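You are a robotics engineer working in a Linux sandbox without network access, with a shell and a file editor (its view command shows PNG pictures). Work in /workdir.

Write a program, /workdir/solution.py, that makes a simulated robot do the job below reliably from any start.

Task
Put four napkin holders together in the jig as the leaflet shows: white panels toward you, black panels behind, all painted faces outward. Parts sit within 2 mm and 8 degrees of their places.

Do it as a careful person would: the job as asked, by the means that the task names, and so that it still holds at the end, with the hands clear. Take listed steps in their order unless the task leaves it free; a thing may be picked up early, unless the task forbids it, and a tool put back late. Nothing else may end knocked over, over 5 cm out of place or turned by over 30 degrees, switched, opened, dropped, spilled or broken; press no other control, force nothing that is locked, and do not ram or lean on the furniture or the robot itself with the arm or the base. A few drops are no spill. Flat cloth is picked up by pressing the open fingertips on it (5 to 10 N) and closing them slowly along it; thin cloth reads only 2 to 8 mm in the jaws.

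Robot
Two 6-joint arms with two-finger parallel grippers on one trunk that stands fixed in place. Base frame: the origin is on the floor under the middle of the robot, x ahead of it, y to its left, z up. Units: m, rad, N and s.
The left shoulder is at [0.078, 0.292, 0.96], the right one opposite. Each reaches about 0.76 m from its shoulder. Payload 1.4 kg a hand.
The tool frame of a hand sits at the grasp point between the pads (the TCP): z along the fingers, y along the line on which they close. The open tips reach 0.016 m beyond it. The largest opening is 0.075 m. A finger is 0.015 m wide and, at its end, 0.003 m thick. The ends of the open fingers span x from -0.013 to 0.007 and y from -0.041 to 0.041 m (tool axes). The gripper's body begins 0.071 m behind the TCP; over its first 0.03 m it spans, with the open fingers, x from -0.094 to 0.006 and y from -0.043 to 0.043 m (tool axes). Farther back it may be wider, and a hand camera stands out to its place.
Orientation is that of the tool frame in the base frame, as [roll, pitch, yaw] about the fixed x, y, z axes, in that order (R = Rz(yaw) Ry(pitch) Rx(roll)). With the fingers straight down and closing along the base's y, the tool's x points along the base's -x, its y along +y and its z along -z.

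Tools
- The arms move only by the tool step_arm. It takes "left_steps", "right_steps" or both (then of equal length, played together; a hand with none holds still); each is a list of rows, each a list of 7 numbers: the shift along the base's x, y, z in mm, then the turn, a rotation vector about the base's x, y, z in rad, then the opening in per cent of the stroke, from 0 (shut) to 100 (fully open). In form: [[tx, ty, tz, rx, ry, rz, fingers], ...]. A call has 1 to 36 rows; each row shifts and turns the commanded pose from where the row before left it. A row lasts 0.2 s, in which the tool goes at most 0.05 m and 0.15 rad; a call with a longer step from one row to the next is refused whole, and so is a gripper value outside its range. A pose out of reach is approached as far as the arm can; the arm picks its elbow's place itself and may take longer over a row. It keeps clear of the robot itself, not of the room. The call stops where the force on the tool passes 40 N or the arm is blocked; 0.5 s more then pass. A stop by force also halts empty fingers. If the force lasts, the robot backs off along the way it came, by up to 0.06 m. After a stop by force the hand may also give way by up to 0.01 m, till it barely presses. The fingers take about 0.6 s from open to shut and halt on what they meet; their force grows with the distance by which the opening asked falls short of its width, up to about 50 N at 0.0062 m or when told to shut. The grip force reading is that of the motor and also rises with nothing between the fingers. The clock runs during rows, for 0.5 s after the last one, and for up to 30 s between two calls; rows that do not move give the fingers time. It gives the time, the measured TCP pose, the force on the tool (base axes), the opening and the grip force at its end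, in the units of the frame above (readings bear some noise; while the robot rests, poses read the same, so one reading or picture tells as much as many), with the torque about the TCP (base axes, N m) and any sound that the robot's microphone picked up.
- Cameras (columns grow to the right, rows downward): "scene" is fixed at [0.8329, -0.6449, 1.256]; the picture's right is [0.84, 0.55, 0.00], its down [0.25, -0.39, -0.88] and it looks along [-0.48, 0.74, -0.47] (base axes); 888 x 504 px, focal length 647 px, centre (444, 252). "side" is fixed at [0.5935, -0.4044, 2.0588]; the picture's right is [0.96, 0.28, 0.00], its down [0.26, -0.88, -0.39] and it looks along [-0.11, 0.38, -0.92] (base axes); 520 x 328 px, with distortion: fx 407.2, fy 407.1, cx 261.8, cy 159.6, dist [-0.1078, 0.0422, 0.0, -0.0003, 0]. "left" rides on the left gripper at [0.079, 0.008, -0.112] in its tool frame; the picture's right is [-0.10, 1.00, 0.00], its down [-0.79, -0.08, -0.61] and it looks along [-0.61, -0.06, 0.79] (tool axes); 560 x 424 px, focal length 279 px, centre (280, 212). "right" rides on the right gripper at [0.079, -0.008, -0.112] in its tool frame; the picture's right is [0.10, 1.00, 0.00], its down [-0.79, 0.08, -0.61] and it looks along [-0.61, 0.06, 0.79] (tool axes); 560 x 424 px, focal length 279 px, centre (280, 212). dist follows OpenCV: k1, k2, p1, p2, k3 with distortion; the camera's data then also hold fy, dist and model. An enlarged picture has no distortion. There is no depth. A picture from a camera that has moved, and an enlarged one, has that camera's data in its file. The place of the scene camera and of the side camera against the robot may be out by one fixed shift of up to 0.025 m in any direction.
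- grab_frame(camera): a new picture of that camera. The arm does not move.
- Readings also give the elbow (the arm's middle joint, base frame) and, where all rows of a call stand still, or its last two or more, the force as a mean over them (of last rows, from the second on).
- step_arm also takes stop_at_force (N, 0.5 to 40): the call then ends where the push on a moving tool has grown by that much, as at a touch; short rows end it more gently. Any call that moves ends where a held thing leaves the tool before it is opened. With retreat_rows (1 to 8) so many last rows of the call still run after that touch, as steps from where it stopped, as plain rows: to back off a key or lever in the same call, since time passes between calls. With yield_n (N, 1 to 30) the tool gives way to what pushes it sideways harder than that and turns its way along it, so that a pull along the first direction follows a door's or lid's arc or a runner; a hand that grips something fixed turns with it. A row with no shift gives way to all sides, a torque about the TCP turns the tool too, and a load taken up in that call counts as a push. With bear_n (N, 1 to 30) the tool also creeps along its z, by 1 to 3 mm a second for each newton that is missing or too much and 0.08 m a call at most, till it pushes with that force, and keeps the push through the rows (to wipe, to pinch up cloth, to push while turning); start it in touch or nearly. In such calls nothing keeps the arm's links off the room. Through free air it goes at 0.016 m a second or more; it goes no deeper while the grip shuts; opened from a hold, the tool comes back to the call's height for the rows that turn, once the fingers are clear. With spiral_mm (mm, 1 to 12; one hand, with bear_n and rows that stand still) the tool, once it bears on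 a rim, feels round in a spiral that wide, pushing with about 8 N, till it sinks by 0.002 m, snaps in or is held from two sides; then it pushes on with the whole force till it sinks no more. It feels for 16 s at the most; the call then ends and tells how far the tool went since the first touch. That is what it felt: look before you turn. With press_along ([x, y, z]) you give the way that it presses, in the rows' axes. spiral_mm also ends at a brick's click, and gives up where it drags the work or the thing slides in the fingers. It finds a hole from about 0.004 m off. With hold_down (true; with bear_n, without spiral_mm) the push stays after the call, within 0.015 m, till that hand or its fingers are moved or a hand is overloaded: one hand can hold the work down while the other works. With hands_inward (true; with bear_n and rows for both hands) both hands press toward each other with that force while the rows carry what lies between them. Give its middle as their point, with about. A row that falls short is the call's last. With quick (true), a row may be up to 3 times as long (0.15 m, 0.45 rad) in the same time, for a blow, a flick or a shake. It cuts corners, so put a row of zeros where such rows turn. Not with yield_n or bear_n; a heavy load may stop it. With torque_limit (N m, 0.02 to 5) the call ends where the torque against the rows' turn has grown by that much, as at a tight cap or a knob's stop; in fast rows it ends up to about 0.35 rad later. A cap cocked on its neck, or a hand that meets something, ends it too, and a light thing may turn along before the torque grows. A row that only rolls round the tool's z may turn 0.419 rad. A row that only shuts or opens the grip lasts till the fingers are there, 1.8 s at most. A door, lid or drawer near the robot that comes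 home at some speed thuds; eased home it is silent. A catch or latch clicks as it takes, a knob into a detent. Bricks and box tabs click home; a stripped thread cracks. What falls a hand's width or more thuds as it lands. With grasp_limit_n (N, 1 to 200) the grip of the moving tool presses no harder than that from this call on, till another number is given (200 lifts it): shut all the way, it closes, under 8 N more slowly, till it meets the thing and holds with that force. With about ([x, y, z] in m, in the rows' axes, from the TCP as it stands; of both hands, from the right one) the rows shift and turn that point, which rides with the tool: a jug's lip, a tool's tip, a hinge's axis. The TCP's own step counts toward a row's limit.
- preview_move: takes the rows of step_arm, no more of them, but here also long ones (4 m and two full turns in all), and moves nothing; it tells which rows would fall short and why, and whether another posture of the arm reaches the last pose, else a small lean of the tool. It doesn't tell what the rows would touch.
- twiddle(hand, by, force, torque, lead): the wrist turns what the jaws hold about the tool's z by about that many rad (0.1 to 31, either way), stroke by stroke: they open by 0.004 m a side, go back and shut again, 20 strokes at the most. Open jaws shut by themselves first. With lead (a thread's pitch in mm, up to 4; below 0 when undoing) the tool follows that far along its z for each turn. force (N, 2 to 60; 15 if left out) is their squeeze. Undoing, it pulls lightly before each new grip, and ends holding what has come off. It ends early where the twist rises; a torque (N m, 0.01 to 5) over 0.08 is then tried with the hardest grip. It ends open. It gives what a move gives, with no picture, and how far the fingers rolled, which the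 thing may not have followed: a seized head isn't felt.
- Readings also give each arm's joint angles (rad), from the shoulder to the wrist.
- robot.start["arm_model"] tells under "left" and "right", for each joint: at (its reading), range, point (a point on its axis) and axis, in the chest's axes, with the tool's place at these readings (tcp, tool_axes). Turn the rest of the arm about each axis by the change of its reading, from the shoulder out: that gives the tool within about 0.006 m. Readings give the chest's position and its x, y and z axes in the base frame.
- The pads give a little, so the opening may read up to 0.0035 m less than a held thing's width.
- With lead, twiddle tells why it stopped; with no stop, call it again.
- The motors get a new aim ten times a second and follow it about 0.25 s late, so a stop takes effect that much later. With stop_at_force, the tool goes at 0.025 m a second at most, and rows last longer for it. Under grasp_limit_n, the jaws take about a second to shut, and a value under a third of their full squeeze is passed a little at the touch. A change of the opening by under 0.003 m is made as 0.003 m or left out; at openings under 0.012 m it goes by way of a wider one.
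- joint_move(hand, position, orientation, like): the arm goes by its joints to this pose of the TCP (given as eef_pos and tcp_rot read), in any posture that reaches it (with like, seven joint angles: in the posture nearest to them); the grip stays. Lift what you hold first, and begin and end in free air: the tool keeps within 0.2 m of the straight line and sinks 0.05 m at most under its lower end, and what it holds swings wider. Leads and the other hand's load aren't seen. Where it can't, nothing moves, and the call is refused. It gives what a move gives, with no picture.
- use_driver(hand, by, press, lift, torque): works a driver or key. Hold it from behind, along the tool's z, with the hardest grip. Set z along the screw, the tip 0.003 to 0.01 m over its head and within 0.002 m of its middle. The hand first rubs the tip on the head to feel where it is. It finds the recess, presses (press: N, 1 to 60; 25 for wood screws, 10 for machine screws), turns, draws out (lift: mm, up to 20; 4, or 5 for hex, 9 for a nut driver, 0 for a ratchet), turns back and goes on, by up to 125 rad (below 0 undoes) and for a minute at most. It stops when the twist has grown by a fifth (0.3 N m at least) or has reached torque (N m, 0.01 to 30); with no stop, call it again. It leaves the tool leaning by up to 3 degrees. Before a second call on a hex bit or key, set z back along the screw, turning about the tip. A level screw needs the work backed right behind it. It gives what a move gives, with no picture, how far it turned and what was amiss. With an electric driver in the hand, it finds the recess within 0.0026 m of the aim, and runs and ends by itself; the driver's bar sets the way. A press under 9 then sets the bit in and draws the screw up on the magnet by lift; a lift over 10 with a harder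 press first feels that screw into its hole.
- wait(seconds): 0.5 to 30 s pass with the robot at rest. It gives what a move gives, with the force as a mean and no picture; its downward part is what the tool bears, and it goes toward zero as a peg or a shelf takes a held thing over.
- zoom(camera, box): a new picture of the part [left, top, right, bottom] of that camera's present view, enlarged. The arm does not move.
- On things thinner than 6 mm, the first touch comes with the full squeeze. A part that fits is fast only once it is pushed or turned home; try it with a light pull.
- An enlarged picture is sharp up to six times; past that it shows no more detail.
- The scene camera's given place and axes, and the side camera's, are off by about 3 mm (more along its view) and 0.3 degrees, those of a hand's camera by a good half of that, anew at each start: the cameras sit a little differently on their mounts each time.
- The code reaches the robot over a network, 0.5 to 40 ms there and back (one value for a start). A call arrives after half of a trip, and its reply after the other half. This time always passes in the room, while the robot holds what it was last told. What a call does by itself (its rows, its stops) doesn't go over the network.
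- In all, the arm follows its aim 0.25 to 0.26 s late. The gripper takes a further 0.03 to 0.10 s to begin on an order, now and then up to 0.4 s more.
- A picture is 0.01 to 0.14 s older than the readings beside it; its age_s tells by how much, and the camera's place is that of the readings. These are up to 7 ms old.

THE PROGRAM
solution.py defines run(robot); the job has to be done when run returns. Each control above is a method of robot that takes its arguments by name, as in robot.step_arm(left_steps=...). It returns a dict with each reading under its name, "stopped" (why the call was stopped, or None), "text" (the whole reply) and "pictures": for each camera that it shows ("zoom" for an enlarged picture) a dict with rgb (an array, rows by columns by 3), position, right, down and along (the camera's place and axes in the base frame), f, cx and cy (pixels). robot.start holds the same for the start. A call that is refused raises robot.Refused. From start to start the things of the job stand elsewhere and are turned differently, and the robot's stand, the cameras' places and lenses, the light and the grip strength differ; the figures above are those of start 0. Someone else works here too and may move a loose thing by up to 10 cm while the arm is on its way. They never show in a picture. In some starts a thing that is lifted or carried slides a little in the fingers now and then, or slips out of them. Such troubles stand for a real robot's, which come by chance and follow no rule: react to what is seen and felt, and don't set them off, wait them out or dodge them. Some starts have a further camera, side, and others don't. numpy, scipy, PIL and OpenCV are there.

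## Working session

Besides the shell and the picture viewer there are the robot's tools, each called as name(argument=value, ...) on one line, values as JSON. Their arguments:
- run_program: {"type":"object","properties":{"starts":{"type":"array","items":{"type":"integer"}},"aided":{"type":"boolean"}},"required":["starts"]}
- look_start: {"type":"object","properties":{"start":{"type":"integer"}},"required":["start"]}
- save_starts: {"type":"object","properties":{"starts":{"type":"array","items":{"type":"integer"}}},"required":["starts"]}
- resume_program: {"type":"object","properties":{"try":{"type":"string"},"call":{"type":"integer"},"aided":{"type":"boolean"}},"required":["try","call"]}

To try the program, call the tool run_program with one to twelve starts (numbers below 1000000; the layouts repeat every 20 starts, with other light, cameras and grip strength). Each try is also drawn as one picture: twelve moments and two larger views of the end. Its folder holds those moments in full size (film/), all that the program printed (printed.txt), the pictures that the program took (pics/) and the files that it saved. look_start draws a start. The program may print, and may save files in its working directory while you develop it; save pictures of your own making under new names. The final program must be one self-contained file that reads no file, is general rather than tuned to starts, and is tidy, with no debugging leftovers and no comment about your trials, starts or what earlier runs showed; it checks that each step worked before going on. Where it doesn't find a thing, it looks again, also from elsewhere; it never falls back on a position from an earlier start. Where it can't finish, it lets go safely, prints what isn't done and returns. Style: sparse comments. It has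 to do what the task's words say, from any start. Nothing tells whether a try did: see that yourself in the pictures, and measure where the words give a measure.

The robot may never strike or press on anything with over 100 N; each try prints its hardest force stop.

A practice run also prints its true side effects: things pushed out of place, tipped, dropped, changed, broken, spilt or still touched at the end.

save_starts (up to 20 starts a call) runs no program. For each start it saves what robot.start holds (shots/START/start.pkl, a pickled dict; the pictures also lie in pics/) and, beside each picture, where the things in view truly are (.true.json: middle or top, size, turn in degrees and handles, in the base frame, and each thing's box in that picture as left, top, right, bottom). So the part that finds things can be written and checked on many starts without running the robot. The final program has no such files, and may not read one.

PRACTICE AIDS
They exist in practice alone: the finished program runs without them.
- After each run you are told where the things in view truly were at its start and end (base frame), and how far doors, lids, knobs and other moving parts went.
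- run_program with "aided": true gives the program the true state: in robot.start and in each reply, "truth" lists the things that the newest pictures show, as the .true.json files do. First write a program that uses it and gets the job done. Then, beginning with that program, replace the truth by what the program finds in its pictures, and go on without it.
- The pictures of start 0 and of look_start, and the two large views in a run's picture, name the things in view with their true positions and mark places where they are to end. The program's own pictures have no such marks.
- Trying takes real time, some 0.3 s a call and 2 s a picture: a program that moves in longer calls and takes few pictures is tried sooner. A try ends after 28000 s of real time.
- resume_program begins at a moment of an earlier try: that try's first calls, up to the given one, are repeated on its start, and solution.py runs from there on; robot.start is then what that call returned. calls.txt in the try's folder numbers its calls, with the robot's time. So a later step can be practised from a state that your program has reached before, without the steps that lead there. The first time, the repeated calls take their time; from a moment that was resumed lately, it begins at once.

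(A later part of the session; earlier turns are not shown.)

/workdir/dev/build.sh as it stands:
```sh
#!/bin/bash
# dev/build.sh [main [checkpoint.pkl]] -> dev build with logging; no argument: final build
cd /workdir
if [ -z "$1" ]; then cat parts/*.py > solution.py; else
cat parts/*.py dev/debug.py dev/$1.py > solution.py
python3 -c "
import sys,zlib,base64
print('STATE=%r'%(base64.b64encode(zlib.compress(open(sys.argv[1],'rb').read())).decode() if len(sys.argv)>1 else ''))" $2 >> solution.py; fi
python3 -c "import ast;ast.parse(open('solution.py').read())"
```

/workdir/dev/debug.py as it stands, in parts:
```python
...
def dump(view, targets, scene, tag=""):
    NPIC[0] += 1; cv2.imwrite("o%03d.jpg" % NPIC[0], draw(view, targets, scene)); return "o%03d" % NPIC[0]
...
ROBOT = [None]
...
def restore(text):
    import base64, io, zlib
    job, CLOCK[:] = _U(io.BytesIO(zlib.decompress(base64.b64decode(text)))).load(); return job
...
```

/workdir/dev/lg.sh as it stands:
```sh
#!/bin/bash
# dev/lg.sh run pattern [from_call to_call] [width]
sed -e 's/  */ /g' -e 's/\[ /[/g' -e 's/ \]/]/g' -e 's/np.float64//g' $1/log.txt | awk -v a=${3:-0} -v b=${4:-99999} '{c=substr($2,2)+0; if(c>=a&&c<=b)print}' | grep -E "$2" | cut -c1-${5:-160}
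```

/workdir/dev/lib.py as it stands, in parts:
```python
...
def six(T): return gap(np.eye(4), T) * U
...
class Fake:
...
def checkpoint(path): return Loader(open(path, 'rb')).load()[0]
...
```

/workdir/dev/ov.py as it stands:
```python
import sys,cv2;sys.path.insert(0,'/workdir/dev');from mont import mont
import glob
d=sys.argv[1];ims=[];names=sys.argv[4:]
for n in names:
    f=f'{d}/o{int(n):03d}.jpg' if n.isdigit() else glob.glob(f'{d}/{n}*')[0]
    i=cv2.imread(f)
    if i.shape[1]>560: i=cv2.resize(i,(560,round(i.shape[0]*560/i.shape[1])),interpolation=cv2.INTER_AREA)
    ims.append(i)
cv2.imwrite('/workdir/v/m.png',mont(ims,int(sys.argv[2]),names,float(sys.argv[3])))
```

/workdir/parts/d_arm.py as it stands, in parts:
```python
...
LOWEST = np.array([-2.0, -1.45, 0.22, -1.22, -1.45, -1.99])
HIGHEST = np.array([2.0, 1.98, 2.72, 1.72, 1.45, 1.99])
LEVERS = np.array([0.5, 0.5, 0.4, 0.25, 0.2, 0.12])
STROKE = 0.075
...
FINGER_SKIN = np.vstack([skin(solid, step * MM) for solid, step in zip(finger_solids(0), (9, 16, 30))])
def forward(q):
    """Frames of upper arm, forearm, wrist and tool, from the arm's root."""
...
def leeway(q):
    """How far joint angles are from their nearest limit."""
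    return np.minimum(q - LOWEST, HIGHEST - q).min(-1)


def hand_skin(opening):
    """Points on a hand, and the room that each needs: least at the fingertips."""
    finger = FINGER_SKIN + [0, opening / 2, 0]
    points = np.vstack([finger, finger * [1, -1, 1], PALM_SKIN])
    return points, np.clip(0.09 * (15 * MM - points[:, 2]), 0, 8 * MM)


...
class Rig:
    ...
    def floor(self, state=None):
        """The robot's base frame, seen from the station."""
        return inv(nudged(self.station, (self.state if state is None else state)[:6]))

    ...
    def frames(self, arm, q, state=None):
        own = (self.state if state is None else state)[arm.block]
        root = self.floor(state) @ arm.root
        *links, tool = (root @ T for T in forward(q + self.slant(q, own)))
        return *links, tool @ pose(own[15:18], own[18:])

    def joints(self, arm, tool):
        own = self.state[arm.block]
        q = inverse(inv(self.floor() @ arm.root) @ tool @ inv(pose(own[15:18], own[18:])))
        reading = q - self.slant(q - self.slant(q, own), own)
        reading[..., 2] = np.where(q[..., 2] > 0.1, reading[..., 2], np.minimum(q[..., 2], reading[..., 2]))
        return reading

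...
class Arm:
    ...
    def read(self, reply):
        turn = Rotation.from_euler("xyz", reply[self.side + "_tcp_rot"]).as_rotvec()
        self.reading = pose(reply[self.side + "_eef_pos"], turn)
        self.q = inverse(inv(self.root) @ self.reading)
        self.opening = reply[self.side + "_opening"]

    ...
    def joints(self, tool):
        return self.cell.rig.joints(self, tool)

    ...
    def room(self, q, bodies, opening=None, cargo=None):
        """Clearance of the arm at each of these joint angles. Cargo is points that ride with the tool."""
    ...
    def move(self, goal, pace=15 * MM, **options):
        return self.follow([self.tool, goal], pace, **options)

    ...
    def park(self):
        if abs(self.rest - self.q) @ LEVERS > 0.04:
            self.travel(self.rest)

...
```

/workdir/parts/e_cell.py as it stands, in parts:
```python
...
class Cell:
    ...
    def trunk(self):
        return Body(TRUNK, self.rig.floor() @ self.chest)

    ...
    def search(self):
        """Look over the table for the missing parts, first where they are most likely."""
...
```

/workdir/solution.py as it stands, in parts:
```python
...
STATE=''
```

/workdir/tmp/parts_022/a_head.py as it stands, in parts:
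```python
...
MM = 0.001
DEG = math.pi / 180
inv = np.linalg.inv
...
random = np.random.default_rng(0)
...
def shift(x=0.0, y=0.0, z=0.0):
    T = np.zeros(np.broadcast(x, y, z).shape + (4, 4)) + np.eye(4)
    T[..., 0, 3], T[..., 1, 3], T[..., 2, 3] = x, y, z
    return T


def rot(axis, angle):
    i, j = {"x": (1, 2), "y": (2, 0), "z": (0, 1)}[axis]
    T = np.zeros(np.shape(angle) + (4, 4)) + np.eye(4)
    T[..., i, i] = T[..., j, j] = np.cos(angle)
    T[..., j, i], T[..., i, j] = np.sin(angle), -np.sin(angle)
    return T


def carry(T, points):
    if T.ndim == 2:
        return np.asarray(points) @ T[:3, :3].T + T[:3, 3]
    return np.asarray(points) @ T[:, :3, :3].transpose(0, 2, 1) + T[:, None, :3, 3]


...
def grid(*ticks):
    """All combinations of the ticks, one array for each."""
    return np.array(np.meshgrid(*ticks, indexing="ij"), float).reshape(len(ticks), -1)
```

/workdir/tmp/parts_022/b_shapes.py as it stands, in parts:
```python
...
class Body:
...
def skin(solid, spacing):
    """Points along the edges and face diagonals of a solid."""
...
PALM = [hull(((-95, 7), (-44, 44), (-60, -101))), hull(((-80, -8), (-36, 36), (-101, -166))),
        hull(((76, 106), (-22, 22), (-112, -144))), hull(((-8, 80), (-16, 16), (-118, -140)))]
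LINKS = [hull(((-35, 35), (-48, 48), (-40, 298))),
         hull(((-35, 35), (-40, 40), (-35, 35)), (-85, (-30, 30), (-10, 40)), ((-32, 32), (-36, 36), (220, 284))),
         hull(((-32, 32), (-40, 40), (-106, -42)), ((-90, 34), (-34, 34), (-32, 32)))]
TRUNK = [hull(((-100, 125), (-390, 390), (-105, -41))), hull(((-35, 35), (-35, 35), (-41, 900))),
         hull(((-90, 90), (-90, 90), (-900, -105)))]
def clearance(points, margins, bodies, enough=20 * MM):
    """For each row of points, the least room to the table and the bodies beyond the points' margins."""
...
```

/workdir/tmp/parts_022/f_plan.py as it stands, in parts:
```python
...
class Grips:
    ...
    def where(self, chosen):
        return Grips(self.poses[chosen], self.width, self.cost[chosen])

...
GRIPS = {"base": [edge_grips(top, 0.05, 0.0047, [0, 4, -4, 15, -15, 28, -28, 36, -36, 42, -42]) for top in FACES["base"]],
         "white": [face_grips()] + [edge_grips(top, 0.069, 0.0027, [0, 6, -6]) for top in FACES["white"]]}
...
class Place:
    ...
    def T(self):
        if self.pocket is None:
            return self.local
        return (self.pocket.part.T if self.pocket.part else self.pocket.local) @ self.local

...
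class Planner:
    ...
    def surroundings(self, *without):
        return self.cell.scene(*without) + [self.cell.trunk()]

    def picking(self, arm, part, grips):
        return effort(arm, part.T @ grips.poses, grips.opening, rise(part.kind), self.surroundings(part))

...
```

```bash
cd /workdir; cat > dev/t_far.py <<'EOF'
exec(open('dev/lib.py').read())
for f in sys.argv[1:]:
    job=checkpoint(f); cell=job.cell; plan=job.plan
    part=max((p for p in cell.parts if p.kind=='black' and p.racked), key=lambda p:p.T[1,3])
    print(f, six(part.T), 'leaflet', six(cell.leaflet.T), 'seated', [(p.kind,p.name) for p in job.places if p.part and p.pocket])
    g=GRIPS['black'][0]
    for arm in cell.arms:
        tools=part.T@g.poses
        q=arm.joints(shift(z=np.array([0,.15,.5,1])*.095)[:,None]@tools); lw=leeway(q).min(0)
        print(' ',arm.side,'offs',cell.rig.state[arm.block][:9]/DEG,'reach',(lw>0).sum(),(lw>-.05).sum(),'finite',np.isfinite(plan.picking(arm,part,g)).sum())
        for k in np.argsort(-lw)[:60]:
            if lw[k]<-.1: break
            rooms={n:min(arm.room(q[l,k][None],b,g.opening)[0] for l in range(4)) for n,b in dict(none=[],st=[cell.station],leaf=[cell.leaflet],parts=[p for p in cell.parts if p is not part]).items()}
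            if min(rooms.values())>-.006: print('    ',six(g.poses[k]),'lw %.2f'%lw[k],np.minimum(q[:,k]-LOWEST,HIGHEST-q[:,k]).min(0),{n:round(v*1e3,1) for n,v in rooms.items()})
EOF
python3 dev/t_far.py runs/027_start104/k0315.pkl runs/027_start106/k0311.pkl 2>&1 | sed 's/np.float64//g; s/  */ /g' | cut -c1-200 | head -70
```

```text
runs/027_start104/k0315.pkl [230. 72. 11.5 0. 0. 0. ] leaflet [ 23.01 199.4 -0.39 -0.14 0.14 -9.66] seated [('black', 'back left')]
 left offs [-0.51 -0.23 -0.35 -5.21 0.77 0.87 0.11 0.94 0.67] reach 27 28 finite 0
 [-38. 0. 57. 0. 120. 0.] lw -0.03 [ 1.55 0.63 -0.03 1. 1.17 1.83] {'none': (20.0), 'st': (8.7), 'leaf': (20.0), 'parts': (7.2)}
 right offs [-0.86 0.77 -0.3 -1.89 0.76 0.43 -0.49 -0.06 0.01] reach 0 0 finite 0
runs/027_start106/k0311.pkl [230. 72. 11.5 0. 0. 0. ] leaflet [-99. 131.4 1.34 0.1 -0.21 -6.02] seated [('black', 'back left')]
 left offs [-2.3 0.2 -0.38 -4.16 1.47 0.65 0.01 0.43 0.25] reach 27 27 finite 0
 [-38. 0. 57. 0. 120. 0.] lw -0.08 [ 1.55 0.63 -0.08 0.97 1.18 1.83] {'none': (20.0), 'st': (8.7), 'leaf': (20.0), 'parts': (7.2)}
 right offs [-2.78 1.04 -0.53 3.65 0.85 -3.09 -0.28 -0.01 0.42] reach 0 0 finite 0
```

```bash
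cd /workdir; cat > dev/t_far.py <<'EOF'
exec(open('dev/lib.py').read())
print([ (j['range']) for j in Fake(0).start['arm_model']['left']['joints']] if 'joints' in Fake(0).start['arm_model']['left'] else Fake(0).start['arm_model']['left'].keys())
for f in sys.argv[1:]:
    job=checkpoint(f); cell=job.cell; plan=job.plan
    part=max((p for p in cell.parts if p.kind=='black' and p.racked), key=lambda p:p.T[1,3])
    x,z,tilt,flip=grid(np.arange(-56,-20,3)*MM,np.arange(30,72,3)*MM,np.arange(-100,-20,2.5)*DEG,[0,math.pi])
    poses=shift(x,0,z)@rot('y',math.pi+tilt)@rot('z',flip)
    tips=carry(poses,[[0,0,.016]])[:,0]
    arm=cell.arms[0]; tools=part.T@poses
    q=arm.joints(shift(z=np.array([0,.15,.5,1])*.095)[:,None]@tools)
    e=q[...,2].min(0); slack=516*(np.cos(.11)-np.cos(np.maximum(e,0)/2))+np.minimum(e,0)*130
    ok=(slack>-3)&(np.delete(np.minimum(q-LOWEST,HIGHEST-q),2,-1).min((0,2))>0)&(tips[:,0]>-.038)&(tips[:,2]<.06)
    idx=np.flatnonzero(ok); B=plan.surroundings(part)
    room=np.min([arm.room(q[l,idx],B,.014) for l in range(4)],0)
    print(f,len(idx))
    for t in np.unique(tilt):
        m=(tilt[idx]==t)
        if m.any():
            good=m&(room>0)
            if good.any():
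                k=np.argmax(np.where(good,slack[idx],-99)); i=idx[k]
                print('  tilt %.1f x %.0f z %.0f flip %.0f slack %.1f room %.1f tip'%(t/DEG,x[i]*1e3,z[i]*1e3,flip[i],slack[i],room[k]*1e3),tips[i]*1e3,q[:,i,2], good.sum())
            else: print('  tilt %.1f best room %.1f'%(t/DEG,room[m].max()*1e3))
EOF
python3 dev/t_far.py runs/027_start106/k0311.pkl 2>&1 | sed 's/np.float64//g; s/  */ /g' | cut -c1-200 | head -70
```

```text
dict_keys(['at', 'range', 'point', 'axis', 'slides', 'tcp', 'tool_axes'])
runs/027_start106/k0311.pkl 2037
 tilt -100.0 best room -68.9
 tilt -97.5 best room -63.4
 tilt -95.0 best room -57.6
 tilt -92.5 best room -51.7
 tilt -90.0 best room -45.5
 tilt -87.5 best room -37.5
 tilt -85.0 best room -32.3
 tilt -82.5 best room -27.0
 tilt -80.0 best room -21.4
 tilt -77.5 best room -12.7
 tilt -75.0 best room -12.9
 tilt -72.5 best room -12.1
 tilt -70.0 best room -8.8
 tilt -67.5 best room -3.1
 tilt -65.0 x -50 z 63 flip 0 slack 23.6 room 0.3 tip [-35.5 0. 56.24] [0.75 0.74 0.72 0.65] 20
 tilt -62.5 x -50 z 57 flip 0 slack 17.1 room 0.7 tip [-35.81 0. 49.61] [0.68 0.67 0.65 0.56] 30
 tilt -60.0 x -50 z 51 flip 0 slack 10.3 room 1.2 tip [-36.14 0. 43. ] [0.6 0.59 0.56 0.46] 29
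 tilt -57.5 x -50 z 45 flip 0 slack 3.3 room 1.8 tip [-36.51 0. 36.4 ] [0.5 0.49 0.46 0.32] 16
 tilt -55.0 best room -3.6
```

```bash
cd /workdir; dev/lg.sh runs/027_start105 "." 140 186 165 | cut -d' ' -f3- | grep -v CHECKP
```

```text
c140 r 3 cmd [0. 0. 0. 0. 0. 0.] got [-0. 0.1 0.5 -0. -0.1 -0.] F [1. 0. 1.] open 58.9 
c141 r 6 cmd [0. -0.4 44.4 -0. 0.1 0.] got [-0.4 0.8 38.9 -0.1 0. 0.1] F [1. -0. 0.] open 58.9 
c143 cam r143z 0.97 309 [0.37 -0.29 -1.46 -0.12 0.01 -0.15] o136
c143 fit base ['r143z'] 1.00 210 moved [-0.07 0.05 -0.25 -0.4 0.05 -0.] at [-64.02 -46.42 17.38 0.26 -0. 179.97] o137
c143 FINAL err [-0.02 -0.42 -0.12 0. 0.16 -0.03]
c143 CHOOSE base [-374.89 46.07 20.4 -0.01 0. -1.51] [(-59.0)] ('left', array([-3.6 , 0. , 12.31, 0. , 167. , 0.]), array([1.01]))
c143 PICK left base 
c145 r 53 cmd [257.4 -397.7 231.3 3.8 -6.9 -154.4] got [273.1 -398.7 238.5 5.1 1.5 -154.4] F [1. 1. 1.] open 58.9 
c146 r 2 cmd [-1.4 0.5 -1. -0.4 0.1 -0.] got [-1. 0.5 -0.1 -0.3 0.2 -0.3] F [-1. -0. -1.] open 58.9 
c147 l 3 cmd [0. 0. 0. 0. 0. 0.] got [0.1 0.1 0. -0. 0. 0.] F [-0. -0. 1.] open 69.8 
c148 l 35 cmd [-58.9 -47.8 -227.3 -3.6 1.2 -64.3] got [-51.9 -38.1 -212.6 -0.6 2.2 -58.8] F [1. 1. 0.] open 69.8 
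c149 l 4 cmd [-3.1 -8.2 -14.9 -0. -0.7 -5.3] got [0. -0. -0. -0.1 0.1 -0.4] F [0. 0. -1.] open 69.8 
c150 cam l150 0.40 103 [-0.13 -0.7 -1.76 -0.23 -0.17 0.07] o138
c150 cam l150 0.39 102 [-0.24 -0.41 -2.45 -0.29 -0.28 0.04] o139
c150 cam l150 0.40 104 [-0.48 -0.23 -2.37 -0.31 -0.29 0.05] o140
c151 fit base ['l151z'] 0.58 195 moved [-0.51 0.96 1.69 0.2 -0.12 -0.11] at [-375.41 47.03 22.09 0.2 -0.12 -1.62] o141
c151 fit base ['l151z'] 0.58 195 moved [-0.38 0.96 1.31 0.2 -0.24 -0.14] at [-375.27 47.03 21.71 0.2 -0.23 -1.65] o142
c151 SETBACK a base part is no longer where it was
c152 l 16 cmd [11.7 1.5 54.2 -4.3 8.9 26.8] got [10.4 0.6 53. -5.2 8.2 26.6] F [-0. 0. -1.] open 69.8 
c153 l 2 cmd [-0. 0.5 0.6 -0.1 0.4 0.3] got [1. 1.5 0.7 -0.1 0.4 0.4] F [-1. -1. -0.] open 69.8 
c154 cam l154 0.55 141 [-0.26 -0.74 -1.71 -0.2 -0.28 0.24] o143
c154 fit base ['l154'] 0.62 66 moved [-7.69 0.16 5.54 1.2 0.9 -1.26] at [-375.31 45.7 22.54 1.2 0.9 -1.26] o144
c154 fit base ['l154'] 0.62 66 moved [-0.07 -0.01 -0.01 0.32 -0.47 -0.11] at [-375.38 45.69 22.53 1.52 0.43 -1.36] o145
c155 l 7 cmd [-36.5 -16.3 -4.7 -4.7 15.4 8.1] got [-36.6 -16.8 -6.1 -5.2 15.2 8.] F [1. 1. 0.] open 69.8 
c156 cam l156 0.45 126 [0.21 0.25 -0.7 0.08 -0.32 0.02] o146
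c156 cam l156 0.45 123 [0.44 1.26 -2.21 -0.03 -0.45 -0.06] o147
c156 cam l156 0.44 122 [0.63 1.65 -2.35 -0.09 -0.45 -0.09] o148
c157 l 16 cmd [95.1 62.9 5.3 3. -9.8 -64.6] got [93.3 62.8 6.1 3.8 -9. -64.4] F [1. 1. 1.] open 69.8 
c158 l 2 cmd [1.7 1.3 -0.1 -0.4 -0.3 -0.6] got [1.7 1.9 -0.2 -0.3 -0.2 -0.7] F [-1. -2. 0.] open 69.8 
c159 cam l159 0.66 197 [0.24 -0.53 -0.51 -0.08 0.03 0.07] o149
c159 fit base ['l159'] 1.00 129 moved [-2.93 4.94 13.8 -0.87 0.11 -1.46] at [-374.94 46.49 21.8 -0.87 0.11 -1.46] o150
c159 fit base ['l159'] 0.99 128 moved [0. 0.25 -0.08 0.2 0.05 -0.] at [-374.93 46.74 21.72 -0.67 0.16 -1.47] o151
c159 fit base ['l159'] 1.00 129 moved [-0.25 -0.19 0.03 -0.03 0. -0.] at [-375.2 46.09 20.51 -0.03 0. -1.47] o152
c159 CHOOSE base [-375.2 46.09 20.51 -0.03 0. -1.47] [(-58.8)] ('left', array([-7.6 , 0. , 12.31, 0. , 167. , 0.]), array([1.25]))
c159 PICK left base 
c160 l 3 cmd [0. 0. 0. 0. 0. 0.] got [0.3 -0.3 -0.2 -0.1 -0.3 0.2] F [0. -0. -1.] open 64.8 
c161 l 18 cmd [-79.5 -56.7 -67.7 -7.9 -14.6 23.5] got [-69.7 -44.1 -56.9 -6.6 -12.3 19.5] F [-0. -1. 2.] open 64.8 
c162 l 4 cmd [-7.9 -12.2 -9.4 -0.8 -2.6 3.8] got [0. 0. 0. 0. 0. 0.] F [-0. 0. 1.] open 64.8 
c163 cam l163 0.42 86 [0.59 -0.07 0.24 -0.02 0.22 -0.16] o153
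c163 cam l163 0.42 86 [0.44 -0.09 0.33 -0.02 0.19 -0.15] o154
c163 cam l163 0.42 85 [0.88 -0.09 0.66 -0.02 0.34 -0.16] o155
c164 fit base ['l164z'] 0.74 280 moved [0.02 0.21 1.23 -0.09 0.17 0.19] at [-375.18 46.3 21.74 -0.13 0.17 -1.28] o156
c164 fit base ['l164z'] 0.76 281 moved [-0.28 0.15 0.16 -0.03 -0.17 -0.01] at [-374.71 46.24 20.65 -0.03 -0.17 -1.28] o157
c165 l 3 cmd [-7.4 -12.7 -38.8 -0.8 -2.9 4.] got [0. -0.1 -0. 0. -0. -0.] F [1. -0. 0.] open 64.8 
c166 fit base ['l166z'] 0.75 280 moved [-0.3 -0.07 0.72 0.19 0.16 0.03] at [-375.02 46.17 21.37 0.16 -0. -1.26] o158
c167 l 3 cmd [-7.7 -12.6 -38.1 -0.6 -2.7 4.] got [0. 0. 0. 0. 0. 0.] F [0. 1. 0.] open 64.8 
c168 fit base ['l168z'] 0.75 282 moved [-0.05 0.02 0.16 0.3 0.03 0.02] at [-375.07 46.19 21.54 0.46 0.03 -1.24] o159
c169 l 3 cmd [-7.7 -12.6 -37.9 -0.3 -2.7 4.] got [0. 0. 0. 0. 0. 0.] F [0. 1. 0.] open 64.8 
c170 fit base ['l170z'] 0.74 279 moved [0.07 0.03 -0.07 0.16 -0.06 -0.01] at [-375. 46.21 21.46 0.62 -0.03 -1.25] o160
c171 l 3 cmd [-7.6 -12.6 -38. -0.2 -2.8 4.] got [0. 0. 0. 0. 0. 0.] F [-0. -0. 0.] open 64.8 
c172 fit base ['l172z'] 0.74 279 moved [0.01 0.06 -0.01 -0.41 0.06 -0.02] at [-374.99 46.27 21.45 0.21 0.02 -1.26] o161
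c173 l 12 cmd [-7.6 -12.5 -54.1 -0.5 -2.7 4.] got [-0.1 -0.1 -0. 0. -0. -0.] F [-0. 0. 0.] open 64.8 {'stop_at_force': 20}
c174 fit base ['l174z'] 0.74 276 moved [0.02 -0.09 -0.04 0.14 -0.19 0.] at [-374.97 46.18 21.41 0.36 -0.16 -1.26] o162
c175 l 12 cmd [-7.6 -12.6 -54.2 -0.4 -2.9 4.] got [0. 0. -0.1 0. 0. -0.] F [-0. -1. 1.] open 64.8 {'stop_at_force': 20}
c176 fit base ['l176z'] 0.75 279 moved [-0.04 0.03 -0.07 -0.15 0.16 -0.04] at [-375.01 46.22 21.34 0.21 -0.01 -1.31] o163
c177 l 12 cmd [-7.6 -12.5 -54.1 -0.5 -2.7 4.] got [0. 0. 0. 0. 0. 0.] F [-0. -1. 0.] open 64.8 {'stop_at_force': 20}
c178 fit base ['l178z'] 0.74 279 moved [0.08 0.02 0. -0.06 -0.06 0.03] at [-374.94 46.24 21.34 0.15 -0.07 -1.27] o164
c179 l 3 cmd [0. 0. 0. 0. 0. 0.] got [0.6 -0.2 0.2 -0.1 0.1 -0.1] F [0. -0. -0.] open 0.0 
c180 l 3 cmd [0. 0. 0. 0. 0. 0.] got [0. 0. 0. 0. 0. 0.] F [0. 0. -0.] open 65.4 
c180 SETBACK the left hand did not get the base part
c180 CHOOSE base [-374.94 46.24 21.34 0.15 -0.07 -1.27] [(-58.6)] ('left', array([-1.34, 0. , 12.49, 0. , 160.5 , 0.]), array([1.43]))
c180 PICK left base 
c181 l 3 cmd [11.3 8.6 6.1 0.1 -3.2 3.8] got [10.8 8.7 6. 0.1 -3.3 3.7] F [0. -2. 0.] open 65.4 
c182 l 8 cmd [-13.2 -21.3 -15. -1.3 -6.1 0.3] got [-6.7 -10.6 -7. -0.8 -2.7 0.2] F [1. 2. -1.] open 65.4 
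c183 l 5 cmd [-6.2 -10.5 -7.8 -0.3 -3.4 0.1] got [0. 0. -0.1 -0. 0. -0.] F [-0. 0. 0.] open 65.4 
c184 cam l184 0.43 123 [-0.24 0. -0.77 -0.1 -0.08 -0.07] o165
c184 cam l184 0.43 122 [-0.24 0.18 -1.05 -0.13 -0.12 -0.1] o166
c184 cam l184 0.43 121 [-0.31 0.73 -1.47 -0.18 -0.18 -0.19] o167
c185 fit base ['l185z'] 0.60 189 moved [-0.12 -0. 0.01 0.03 0.08 -0.11] at [-375.06 46.24 21.36 0.18 0.02 -1.38] o168
c185 fit base ['l185z'] 0.59 187 moved [-0.11 -0.05 0.05 -0.18 0.03 -0.13] at [-375.04 46.19 21.39 -0.03 -0.03 -1.4] o169
c185 SETBACK a base part is no longer where it was
c186 l 19 cmd [20.2 -13.4 59.4 2.1 19.6 -0.9] got [19.7 -13.9 58.1 0.9 19. -0.8] F [-2. 1. -1.] open 65.4 
```

```bash
cd /workdir; cat > dev/t_q.py <<'EOF'
exec(open('dev/lib.py').read())
m=Fake(0).start['arm_model']['left']; print(np.array(m['range']).T)
job=checkpoint(sys.argv[1]); cell=job.cell
for a in cell.arms: print(a.side,a.q,'low',a.q-LOWEST,'high',HIGHEST-a.q,'reading',a.reading[:3,3]); F=forward(a.q); print([ (a.root@T)[:3,3] for T in F]); print(a.room(a.q[None],[cell.trunk()]), a.room(a.q[None],[]))
EOF
python3 dev/t_q.py runs/027_start105/k0180.pkl; sed -n '160,166p' runs/027_start105/calls.txt | cut -c1-300; ls runs/027_start105/film; python3 dev/ov.py runs/027_start105 2 1.0 153 141; python3 - <<'EOF'
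import cv2,numpy as np,glob
a=cv2.imread('/workdir/v/m.png'); f=sorted(glob.glob('/workdir/runs/027_start105/film/*'))
b=cv2.imread(f[7]); b=cv2.resize(b,(a.shape[1],int(b.shape[0]*a.shape[1]/b.shape[1]))); cv2.imwrite('/workdir/v/m.png',np.vstack([a,b]))
EOF
```

```text
[[-2.58 -1.54  0.    0.03 -1.54  0.03 -2.06]
 [ 3.02  2.06  0.    3.05  1.54  3.11  2.06]]
left [ 0.45 -0.2   2.39  0.91  0.15  1.3 ] low [2.45 1.25 2.17 2.13 1.6  3.29] high [1.55 2.18 0.33 0.81 1.3  0.69] reading [0.21 0.39 0.83]
[array([0.08, 0.31, 0.96]), array([0.03, 0.29, 1.22]), array([0.22, 0.38, 1.  ]), array([0.21, 0.39, 0.83])]
[0.01] [0.02]
right [-0.35 -0.2   1.49  1.6  -0.    0.  ] low [1.65 1.25 1.27 2.82 1.45 1.99] high [2.35 2.18 1.23 0.12 1.45 1.99] reading [ 0.27 -0.38  1.04]
[array([ 0.08, -0.31,  0.96]), array([ 0.03, -0.29,  1.22]), array([ 0.27, -0.38,  1.22]), array([ 0.27, -0.38,  1.04])]
[0.02] [0.02]
160 298.1 s step_arm
161 301.6 s step_arm
162 302.3 s step_arm
163 302.3 s grab_frame
164 302.8 s zoom
165 303.8 s step_arm
166 303.8 s zoom
00_0s.png
01_32s.png
02_64s.png
03_92s.png
04_127s.png
05_153s.png
06_198s.png
07_241s.png
08_298s.png
09_368s.png
10_432s.png
11_505s.png
```

View /workdir/v/m.png

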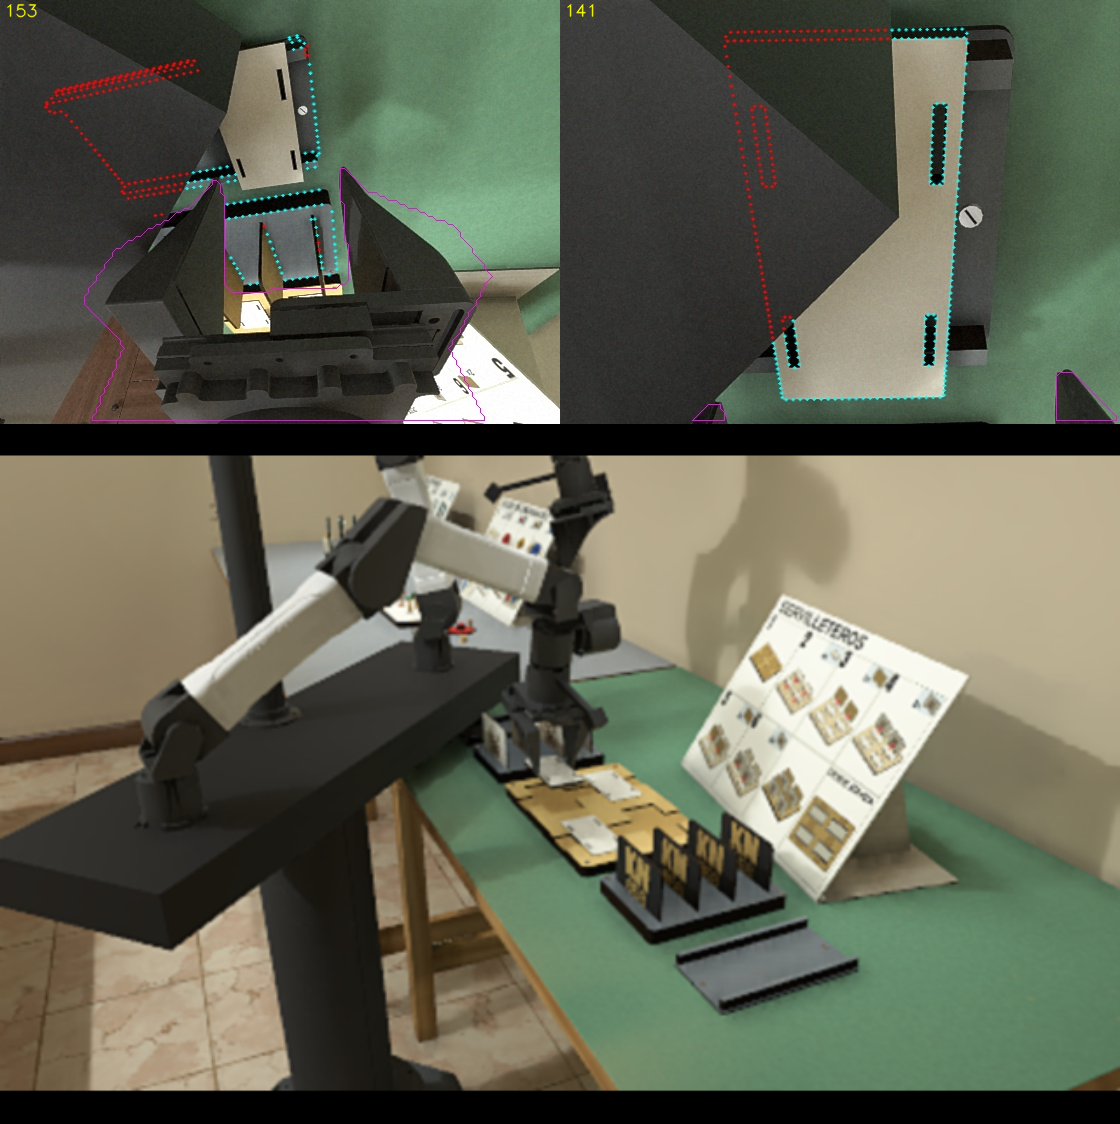

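```bash
cd /workdir; cat > dev/main_x.py <<'EOF'
def checkpoint(job): pass
def run(robot):
    DUMP["fits"]=False; ROBOT[0]=robot
    job=restore(STATE); cell=job.cell; arm=cell.arms[0]
    def preview(arm,q):
        change=q-arm.q; n=min(36,2+int(max(abs(change)@LEVERS/.03,abs(change).sum()/.1)))
        qs=arm.q+np.linspace(0,1,n+1)[:,None]*change; R=arm.root@forward(qs)[-1]
        rows=[[*map(float,r[:3]/MM),*map(float,r[3:]),100*arm.asked/STROKE] for r in map(gap,R,R[1:])]
        return qs[1:],robot.preview_move(**{arm.side+"_steps":rows})
    qs,r=preview(arm,arm.joints(shift(z=-.03)@arm.tool)); print(r["text"][:900]); print({k:v for k,v in r.items() if k not in("text","pictures")})
    arm.move(shift(z=.03)@arm.tool); arm.park()
    out=[]
    for arm in cell.arms[:1]:
      for name in ["trunk"]*45+["self"]*20+["other"]*25:
        bodies={"trunk":[cell.trunk()],"self":[],"other":arm.other.bodies()}[name]
        while True:
            q=random.uniform(LOWEST,HIGHEST,(300,6)); q[:,0]=random.uniform(-1.6,1,300)
            T=(arm.root@forward(q)[-1]); q=q[(T[:,2,2]<.1)&(T[:,2,3]>.76)&(T[:,0,3]>.1)]
            room=arm.room(q,bodies); rest=arm.room(q,[cell.trunk()]+arm.other.bodies()) if name=="self" else arm.room(q,[])
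            k=np.flatnonzero((room<-.002)&(room>-.02)&((rest>.015) if name!="self" else (abs(rest-room)<1e-6)))
            if len(k): break
        qs,r=preview(arm,q[k[0]]); out.append((name,qs,r["text"]))
    pickle.dump(out,open("prev.pkl","wb"))
    for o in out[::18]: print(o[0],o[2][:420])
EOF
dev/build.sh main_x runs/027_start105/k0180.pkl
```

```text
(no output)
```

resume_program(try="027_start105", call=180)

```text
start 105: the program ran to its end; ended at 322 s after 93 calls; force stops 0; side effects: none; picture: runs/028_start105/film.png
truly, at the start (base frame, m): white panel middle [0.221, 0.193, 0.783], turned -45.0 degrees; white panel middle [0.255, 0.227, 0.783], turned -45.0 degrees; white panel middle [0.289, 0.261, 0.783], turned -45.0 degrees; white panel middle [0.323, 0.295, 0.783], turned -45.0 degrees; white base middle [0.314, 0.396, 0.743], turned 119.0 degrees; white base middle [0.202, 0.379, 0.758], turned -46.0 degrees; black panel middle [0.546, -0.132, 0.783], turned -45.0 degrees; black panel middle [0.58, -0.098, 0.783], turned -45.0 degrees; black panel middle [0.614, -0.064, 0.783], turned -45.0 degrees; black panel middle [0.648, -0.031, 0.783], turned -45.0 degrees; white base middle [0.483, 0.052, 0.759], turned 167.0 degrees; white base middle [0.501, -0.219, 0.743], turned 51.0 degrees; leaflet middle [0.694, 0.184, 0.873], turned -55.0 degrees
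truly, at the end (base frame, m): white panel middle [0.221, 0.193, 0.783], turned -45.0 degrees; white panel middle [0.255, 0.227, 0.783], turned -45.0 degrees; white panel middle [0.289, 0.261, 0.783], turned -45.0 degrees; white panel middle [0.323, 0.295, 0.783], turned -45.0 degrees; white base middle [0.447, 0.003, 0.755], turned 135.0 degrees; white base middle [0.202, 0.379, 0.758], turned -46.0 degrees; black panel middle [0.546, -0.132, 0.783], turned -45.0 degrees; black panel middle [0.58, -0.098, 0.783], turned -45.0 degrees; black panel middle [0.614, -0.064, 0.783], turned -45.0 degrees; black panel middle [0.648, -0.031, 0.783], turned -45.0 degrees; white base middle [0.423, 0.159, 0.755], turned 135.0 degrees; white base middle [0.357, 0.094, 0.755], turned 135.0 degrees
left hand would fall short: row 1, 2, 3, 4, 5, 6 (row 1: the arm would meet the robot's body; short by 0.003 m and 0.0 rad; no clear posture reaches the last pose from here; it does with the tool turned by [-0.175, 0.192, -0.035] rad about the base axes)
{'stopped': None, 'left hand would fall short': "row 1, 2, 3, 4, 5, 6 (row 1: the arm would meet the robot's body; short by 0.003 m and 0.0 rad; no clear posture reaches the last pose from here; it does with the tool turned by [-0.175, 0.192, -0.035] rad about the base axes)"}
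trunk left hand would fall short: row 35, 36 (row 35: the arm would meet the other arm; short by 0.028 m and 0.087 rad; no clear posture reaches the last pose from here)
trunk left hand would fall short: row 35, 36 (row 35: the arm would meet the robot's body; short by 0.008 m and 0.017 rad; no clear posture reaches the last pose from here)
trunk left hand would fall short: row 28, 29, 30, 31, 32, 33, 34, 35, 36 (row 28: the arm would meet the robot's body; short by 0.005 m and 0.035 rad; no clear posture reaches the last pose from here; it does with the tool turned by [-0.489, 0.14, 0.122] rad about the base axes)
self every row is in reach
other every row is in reach
```

```bash
cd /workdir; cat > dev/t_prev.py <<'EOF'
exec(open('dev/lib.py').read())
import re
job=checkpoint('runs/027_start105/k0180.pkl'); cell=job.cell; arm=cell.arms[0]
globals()['TRUNK0']=TRUNK
cell.trunk=lambda: Body(TRUNK, cell.rig.floor() @ cell.chest)
def parts_room(q,bodies):
    *links,tool=cell.rig.frames(arm,q[None]); out=[]
    pts,_=hand_skin(arm.opening)
    groups={'fing':pts[:2*len(FINGER_SKIN)],**{n:skin(s,.01) for n,s in zip(['palm','body','cam','stalk'],PALM)}}
    r={n:clearance(carry(tool,p),0,bodies,.06)[0] for n,p in groups.items()}
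    r.update({n:clearance(carry(T,skin(s,.01)),0,bodies,.06)[0] for n,T,s in zip(['fore','wrist'],links[1:],LINKS[1:])})
    n=min(r,key=r.get); return '%s %.0f'%(n,r[n]*1e3)
print('stuck',parts_room(arm.q,[cell.trunk()]), arm.room(arm.q[None],[cell.trunk()])*1e3)
res={}
for name,qs,text in pickle.load(open('runs/028_start105/prev.pkl','rb')):
    m=re.search(r'\(row (\d+): ([^;]*);',text)
    bodies={"trunk":[cell.trunk()],"self":[],"other":arm.other.bodies()}
    if m:
        k=int(m[1])-1; why=m[2]; b=bodies['other' if 'other' in why else 'trunk' if 'body' in why else 'self']
        res.setdefault(why,[]).append('[%s|%s self %.0f]'%(parts_room(qs[k-1],b),parts_room(qs[k],b).split()[1],arm.room(qs[k][None],[])[0]*1e3) if b else '%.0f'%(arm.room(qs[k][None],[])[0]*1e3))
    else: res.setdefault('ok '+name,[]).append(parts_room(qs[-1],bodies[name]) if name!='self' else '%.0f'%(arm.room(qs[-1:],[])[0]*1e3))
for k,v in res.items(): print(k,':',' '.join(v).replace(' self 20',''))
EOF
python3 dev/t_prev.py
```

```text
stuck fing 21 [14.13]
the arm would meet the other arm : [fing -5|-18] [wrist 2|-22] [wrist -4|-29] [wrist 21|4] [wrist 9|-5] [fing 9|-6] [fing 23|5] [fing 11|-2] [fing 13|-12] [fing -3|-9] [wrist 23|-3] [fing 11|-1]
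ok trunk : fing -8 cam 3 wrist -2 cam -9 fing -14 fing -4 fing -6 wrist -2 wrist -12 cam 5 cam -2 cam 1 fing 2 fing -7 cam -0 cam -4 cam -1 body 2 fing -4 fing -7 fing -10 wrist -11 wrist -4 cam -3
the arm would meet the robot's body : [cam -15|-20] [palm 3|-2] [fing 6|2] [fing 39|26] [fing 3|-4] [cam 23|15] [fing 2|1] [cam 28|6] [cam 35|17] [cam 7|2] [fing 35|24] [fing 17|8] [fing 36|27] [fing 24|20] [fing 3|-9] [cam 7|2] [fing -5|-6] [fing 14|9] [fing 5|-2 self -2] [fing 5|-1 self -7] [fing 1|-6 self -11] [fing 35|30 self -12] [fing 60|60 self -10] [wrist -4|-25] [cam -2|-29] [cam -22|-32]
ok self : -5 -6 -4 -13 -10 -17 -10 -19 -6 -15 -5 -18 -3 -13 -4
ok other : fing 1 palm -10 fing -12 palm -3 fing -10 wrist 4 fing -8 fing -10 fing -11 wrist 0 wrist 1 fing -7 fing -9
```

```bash
cd /workdir; cat > dev/t_prev2.py <<'EOF'
exec(open('dev/lib.py').read())
import re
job=checkpoint('runs/027_start105/k0180.pkl'); cell=job.cell; arm=cell.arms[0]
def cloud(q):
    *links,tool=(arm.root@T for T in forward(q))
    pts,_=hand_skin(arm.opening)
    g={'fing':carry(tool,pts[:2*len(FINGER_SKIN)]),**{n:carry(tool,skin(s,.01)) for n,s in zip(['palm','body','cam','stalk'],PALM)}}
    g.update({n:carry(T,skin(s,.01)) for n,T,s in zip(['fore','wrist'],links[1:],LINKS[1:])})
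    return g,tool
T=[Body(TRUNK,shift(z=1)@cell.chest)]
def near(q):
    g,tool=cloud(q); out=[]
    for n,p in g.items():
        d=clearance((p+[0,0,1])[:,None],0,T,.08); k=d.argmin(); out.append((round(d[k]*1e3),n,((p[k]-[0,0,.96])*1e3).round().astype(int).tolist(),(carry(inv(tool),p[k])*1e3).round().astype(int).tolist()))
    return sorted(out)[:2]
print('stuck',near(arm.q))
for name,qs,text in pickle.load(open('runs/028_start105/prev.pkl','rb')):
    m=re.search(r'\(row (\d+): ([^;]*); short by ([0-9.]+)',text)
    if m and 'body' in m[2]:
        k=int(m[1])-1; a=near(qs[k])
        if a[0][0]>3: print('BLOCK',m[3],*a,qs[k])
    elif not m and name=='trunk': print('ok',near(qs[-1])[0])
EOF
python3 dev/t_prev2.py | sed 's/  */ /g'
```

```text
stuck [(21, 'fing', [146, 358, -75], [7, -67, -60]), (35, 'palm', [159, 378, -34], [7, -44, -101])]
ok (-12, 'fing', [113, 144, -54], [0, 33, 16])
ok (6, 'cam', [97, 188, -35], [106, 22, -112])
ok (-8, 'wrist', [27, 26, 256], [-65, 33, -215])
ok (-7, 'cam', [61, 35, -48], [106, 22, -112])
ok (-16, 'fing', [109, 78, -62], [-27, -41, -6])
BLOCK 0.008 (20, 'fing', [145, -21, -64], [7, -67, -36]) (40, 'palm', [164, -15, -38], [7, -44, -60]) [-1.08 0.72 1.18 1.68 -0.04 -0.38]
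BLOCK 0.015 (10, 'cam', [135, 159, -97], [106, -22, -144]) (34, 'stalk', [159, 151, -87], [80, -16, -140]) [-0.68 0.15 2.41 -0.22 0.48 -0.25]
ok (-4, 'fing', [119, 150, -45], [0, 36, 16])
ok (-4, 'fing', [82, 142, -45], [-93, -67, -42])
ok (-6, 'wrist', [118, 56, -47], [-58, -46, -182])
ok (-19, 'wrist', [16, -1, 359], [-72, 19, -223])
ok (0, 'cam', [35, 4, 133], [106, 22, -144])
ok (-6, 'cam', [29, -26, 193], [106, 13, -144])
ok (3, 'cam', [128, 319, -40], [106, -22, -144])
ok (1, 'fing', [119, 141, -40], [-93, -50, -42])
ok (-11, 'fing', [114, -50, -53], [6, -33, 16])
BLOCK 0.011 (21, 'fing', [146, 70, -94], [7, -67, -36]) (39, 'palm', [164, 83, -70], [7, -44, -60]) [-0.87 0.4 1.83 1.23 0.02 -0.29]
BLOCK 0.009 (8, 'fing', [133, 209, -86], [-93, -67, -60]) (27, 'palm', [152, 226, -47], [-95, -44, -101]) [-0.07 -0.11 2.59 0.57 0.64 1.87]
BLOCK 0.008 (25, 'fing', [150, 168, -109], [7, -67, -60]) (34, 'cam', [158, 305, -113], [106, -22, -144]) [-0.46 -0.05 2.55 0.24 0.59 0.65]
BLOCK 0.004 (20, 'fing', [145, 257, -85], [7, -67, -36]) (39, 'wrist', [164, 140, -43], [-36, -56, -154]) [-0.82 0.54 2.06 1.3 -0.5 0.51]
ok (-1, 'cam', [124, 347, -44], [106, -22, -128])
ok (1, 'cam', [126, 355, -64], [106, 22, -144])
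ok (-8, 'cam', [27, 26, 382], [106, -22, -128])
ok (-3, 'body', [32, 15, 173], [-80, 36, -166])
BLOCK 0.005 (4, 'cam', [129, 307, -76], [106, 22, -144]) (31, 'stalk', [156, 309, -72], [80, 16, -140]) [-0.06 0.12 2.42 0.37 -1.04 -0.25]
ok (-6, 'fing', [119, -48, -51], [-22, -39, -1])
ok (-7, 'fing', [97, 124, -48], [6, -33, 16])
ok (-17, 'fing', [106, -191, -58], [7, -57, -24])
BLOCK 0.006 (10, 'fing', [135, 349, -63], [6, 36, 16]) (51, 'palm', [169, 295, -16], [7, 15, -60]) [-0.22 0.06 2.13 1.48 -0.41 -0.78]
ok (-17, 'wrist', [108, 52, -66], [-3, -45, -267])
ok (-11, 'wrist', [24, 20, 475], [-78, 48, -195])
ok (-5, 'cam', [30, -28, 393], [106, 4, -144])
BLOCK 0.003 (37, 'fing', [160, 225, -117], [-93, -67, -60]) (42, 'palm', [167, 187, -107], [-95, -44, -93]) [-0.81 0.61 2.05 1.07 -0.47 1.82]
BLOCK 0.013 (13, 'fore', [138, 14, -39], [-192, -89, -230]) (30, 'wrist', [155, -31, -108], [-140, -24, -222]) [-1.18 1.16 1.53 -0.84 -1.42 -1.77]
BLOCK 0.022 (16, 'fing', [141, -153, -101], [-93, 50, -42]) (27, 'palm', [152, -139, -106], [-95, 44, -60]) [-1.1 1.21 1.48 -0.93 1.3 1.66]
BLOCK 0.003 (30, 'fing', [135, 324, -13], [-60, 67, -36]) (60, 'palm', [158, 361, 9], [-95, 44, -60]) [ 0.74 -0.8 2.29 1.62 0.7 -0.47]
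BLOCK 0.003 (67, 'fing', [84, 291, 26], [-93, -67, -42]) (80, 'body', [61, 302, 89], [-80, -36, -101]) [-1.31 -1.45 2.16 1.68 -0.53 1.57]
```

```bash
cd /workdir; dev/lg.sh runs/027_start102 "STOP|SETB" 0 9999 260 | cut -d' ' -f3-; dev/lg.sh runs/027_start102 "cmd|HAND|INS|PICK|HOLD|SETB" 606 622 170 | cut -d' ' -f3-; dev/lg.sh runs/027_start102 "cmd|HAND|INS|PICK|HOLD|SETB|FINAL" 918 932 170 | cut -d' ' -f3-;  dev/lg.sh runs/027_start102 "fit base|PICK|DRAG|LAY|INS|SETB|open 0.0" 100 262 150 | grep -B2 -E "SETB" | cut -d' ' -f3-
```

```text
c110 SETBACK a base part is no longer where it was
c184 SETBACK a base part is no longer where it was
c185 STOP stopped in row 3 (right hand): the force on the tool passed its limit at 40 N (the readings are from after the stop); the commanded pose is now the me
c226 SETBACK a base part is no longer where it was
c227 STOP stopped in row 2 (right hand): the force on the tool passed its limit at 40 N (the readings are from after the stop); the commanded pose is now the me
c259 SETBACK a base part is no longer where it was
c260 STOP stopped in row 2 (right hand): the force on the tool passed its limit at 40 N (the readings are from after the stop); the commanded pose is now the me
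STOP stopped in row 4 (right hand): the force on the tool passed its limit at 40 N (the readings are from after the stop); the commanded pose is now the me
SETBACK the right arm was stopped on its way: stopped in row 4 (right hand): the force on the tool passed its limit at 40 N (the readings are from after the stop); the commanded pose is now the measured one
SETBACK no free way for the left arm
r 4 cmd [0.9 2.5 -53.3 -0.6 -0. -0.1] got [0.8 0.5 -53.1 -0.8 0.1 -0.2] F [1. 1. 0.] open 13.9 
r 9 cmd [0.2 0.4 -41. -0.2 -0. -0.] got [-0.5 0.6 -40.1 0.1 0. 0.1] F [-0. 0. 0.] open 13.9 {'stop_at_force': 20}
r 1 cmd [-0.3 -0.6 -1.1 -0.5 -0. -0.1] got [-1.3 -0.8 -3. -0.7 0.1 0.1] F [-1. -6. 0.] open 13.9 {'stop_at_force': 20}
r 1 cmd [-0.1 0.2 1.3 0.1 -0. -0.] got [1. 0.7 2.2 0.2 -0. -0.1] F [-1. -2. -0.] open 13.9 {'stop_at_force': 20}
r 3 cmd [0. 0. 0. 0. 0. 0.] got [0.2 -0.8 0.2 -0.2 -0.1 -0.1] F [1. 3. 2.] open 3.1 
r 5 cmd [-0.1 -0.2 18. 0. -0. -0.] got [-0.1 1.2 18. 0.4 -0. 0.1] F [-0. -3. -0.] open 3.1 
r 6 cmd [-0. -1.7 76.8 -0.4 0. -0.1] got [-0.3 0.4 81.5 0.7 -0.3 -0.] F [-1. -4. 0.] open 3.1 
HOLD right [13.76 0. 57.37 173.87 0. 46.58] [1.07 inf]
INSERT right black
r 50 cmd [-324.2 -11.4 -11.8 5.2 83.4 -161.7] got [-4.9 -3.9 -35.4 -0.3 1.9 -3.2] F [-1. -7. -2.] open 3.1 
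SETBACK the right arm was stopped on its way: stopped in row 4 (right hand): the force on the tool passed its limit at 40 N (the readings are from after the s
HOLD right [13.76 0. 57.37 173.87 0. 46.58] [1.07 inf]
INSERT right black
r 19 cmd [-149.7 -37.7 -33.1 10.9 29. -39.] got [-142.7 -1.7 -20.2 19.1 22.6 -41.6] F [-1. -8. -2.] open 3.1 
r 34 cmd [-176.9 -8.2 51.4 -29. 53.1 -122.4] got [-180.8 -33.2 52.6 -33.6 33.2 -130.4] F [1. 3. -0.] open 3.1 
r 18 cmd [5.2 35.3 3.3 -6.1 -5.4 2.1] got [8.9 57.7 6. 1.3 -6.4 2.2] F [-0. -6. -3.] open 3.1 
r 7 cmd [-0.2 -0.1 -9.4 -0.2 0. -0.1] got [0.6 -0.5 -7.4 0. 0. -0.2] F [-1. -1. 4.] open 2.2 
r 3 cmd [0. 0. 0. 0. 0. 0.] got [-0.6 -0.7 -1. -0.1 0. 0.1] F [-1. -0. 0.] open 12.1 
r 6 cmd [0.5 0.3 46.1 0.1 -0. -0.1] got [0.4 2.4 44. 0.1 -0. 0.] F [1. 4. -1.] open 12.1 
FINAL err [-0.23 -0.25 -1.2 0.34 -0.19 0.14]
INSPECT
SETBACK no free way for the left arm
r 6 cmd [-0.1 -0.7 45. 0. -0. -0.] got [-0.2 -1.3 46.5 0.2 0.1 -0.1] F [-0. -3. 0.] open 12.1 
INSPECT
l 18 cmd [-64.6 -8.7 43.7 -15.3 8.6 -20.8] got [-66.3 -6.8 41.1 -16.1 9.1 -19.3] F [1. -1. -1.] open 12.1 
l 21 cmd [-102.1 81.6 267.3 18. -21.1 14.6] got [-96.4 81.1 264.9 18.5 -20.8 13.] F [-1. 2. -2.] open 12.1 
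l 39 cmd [-233.8 164.7 -96.3 -53.9 13. 65.2] got [-229.8 156.3 -88.7 -61.7 13.2 59.7] F [1. 0. 0.] open 12.1 
r 14 cmd [-68.8 48.1 33.1 9.8 10.5 -31.2] got [-64.6 47.7 26.3 7.3 5.7 -32.1] F [2. 3. 1.] open 12.1 
c110 fit base ['l110z'] 0.08 22 moved [-0.86 8.62 1.6 0.89 1.17 -1.3] at [-296.03 139.51 7. 1.12 0.94 20.51] o097
c110 fit base ['l110z'] 0.08 22 moved [-0.94 8.65 1.84 0.9 1.63 -1.43] at [-296.11 139.53 7.23 1.22 1.4 20.37] o098
c110 SETBACK a base part is no longer where it was
--
c184 fit base ['r184z'] 0.05 10 moved [2.37 1.29 4.68 -2.32 -3.06 -1.] at [439.99 -90.84 17.92 12.12 14.88 91.42] o148
c184 fit base ['r184z'] 0.41 40 moved [2.99 -0.02 9.52 -10.81 -3.29 4.04] at [440.61 -92.15 22.76 4.84 22.39 94.59] o149
c184 SETBACK a base part is no longer where it was
--
c226 fit base ['r226z'] 0.07 14 moved [1.5 1.07 3.96 -10.9 -3.21 -1.25] at [439.27 -93.77 17.59 5.26 21.43 88.84] o171
c226 fit base ['r226z'] 0.22 38 moved [2.84 6.93 10.17 -13.46 -9.78 5.17] at [440.61 -87.91 23.8 -2.87 19.56 94.92] o172
c226 SETBACK a base part is no longer where it was
--
c259 fit base ['r259z'] 0.03 7 moved [-0.86 0.49 3.32 -6.74 -1.59 1.1] at [438.48 -93.28 16.71 9.19 20. 91.39] o189
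c259 fit base ['r259z'] 0.09 16 moved [3.56 1.96 8.56 -11.93 -7.45 4.36] at [442.89 -91.81 21.95 0.05 20.11 93.86] o190
c259 SETBACK a base part is no longer where it was
```

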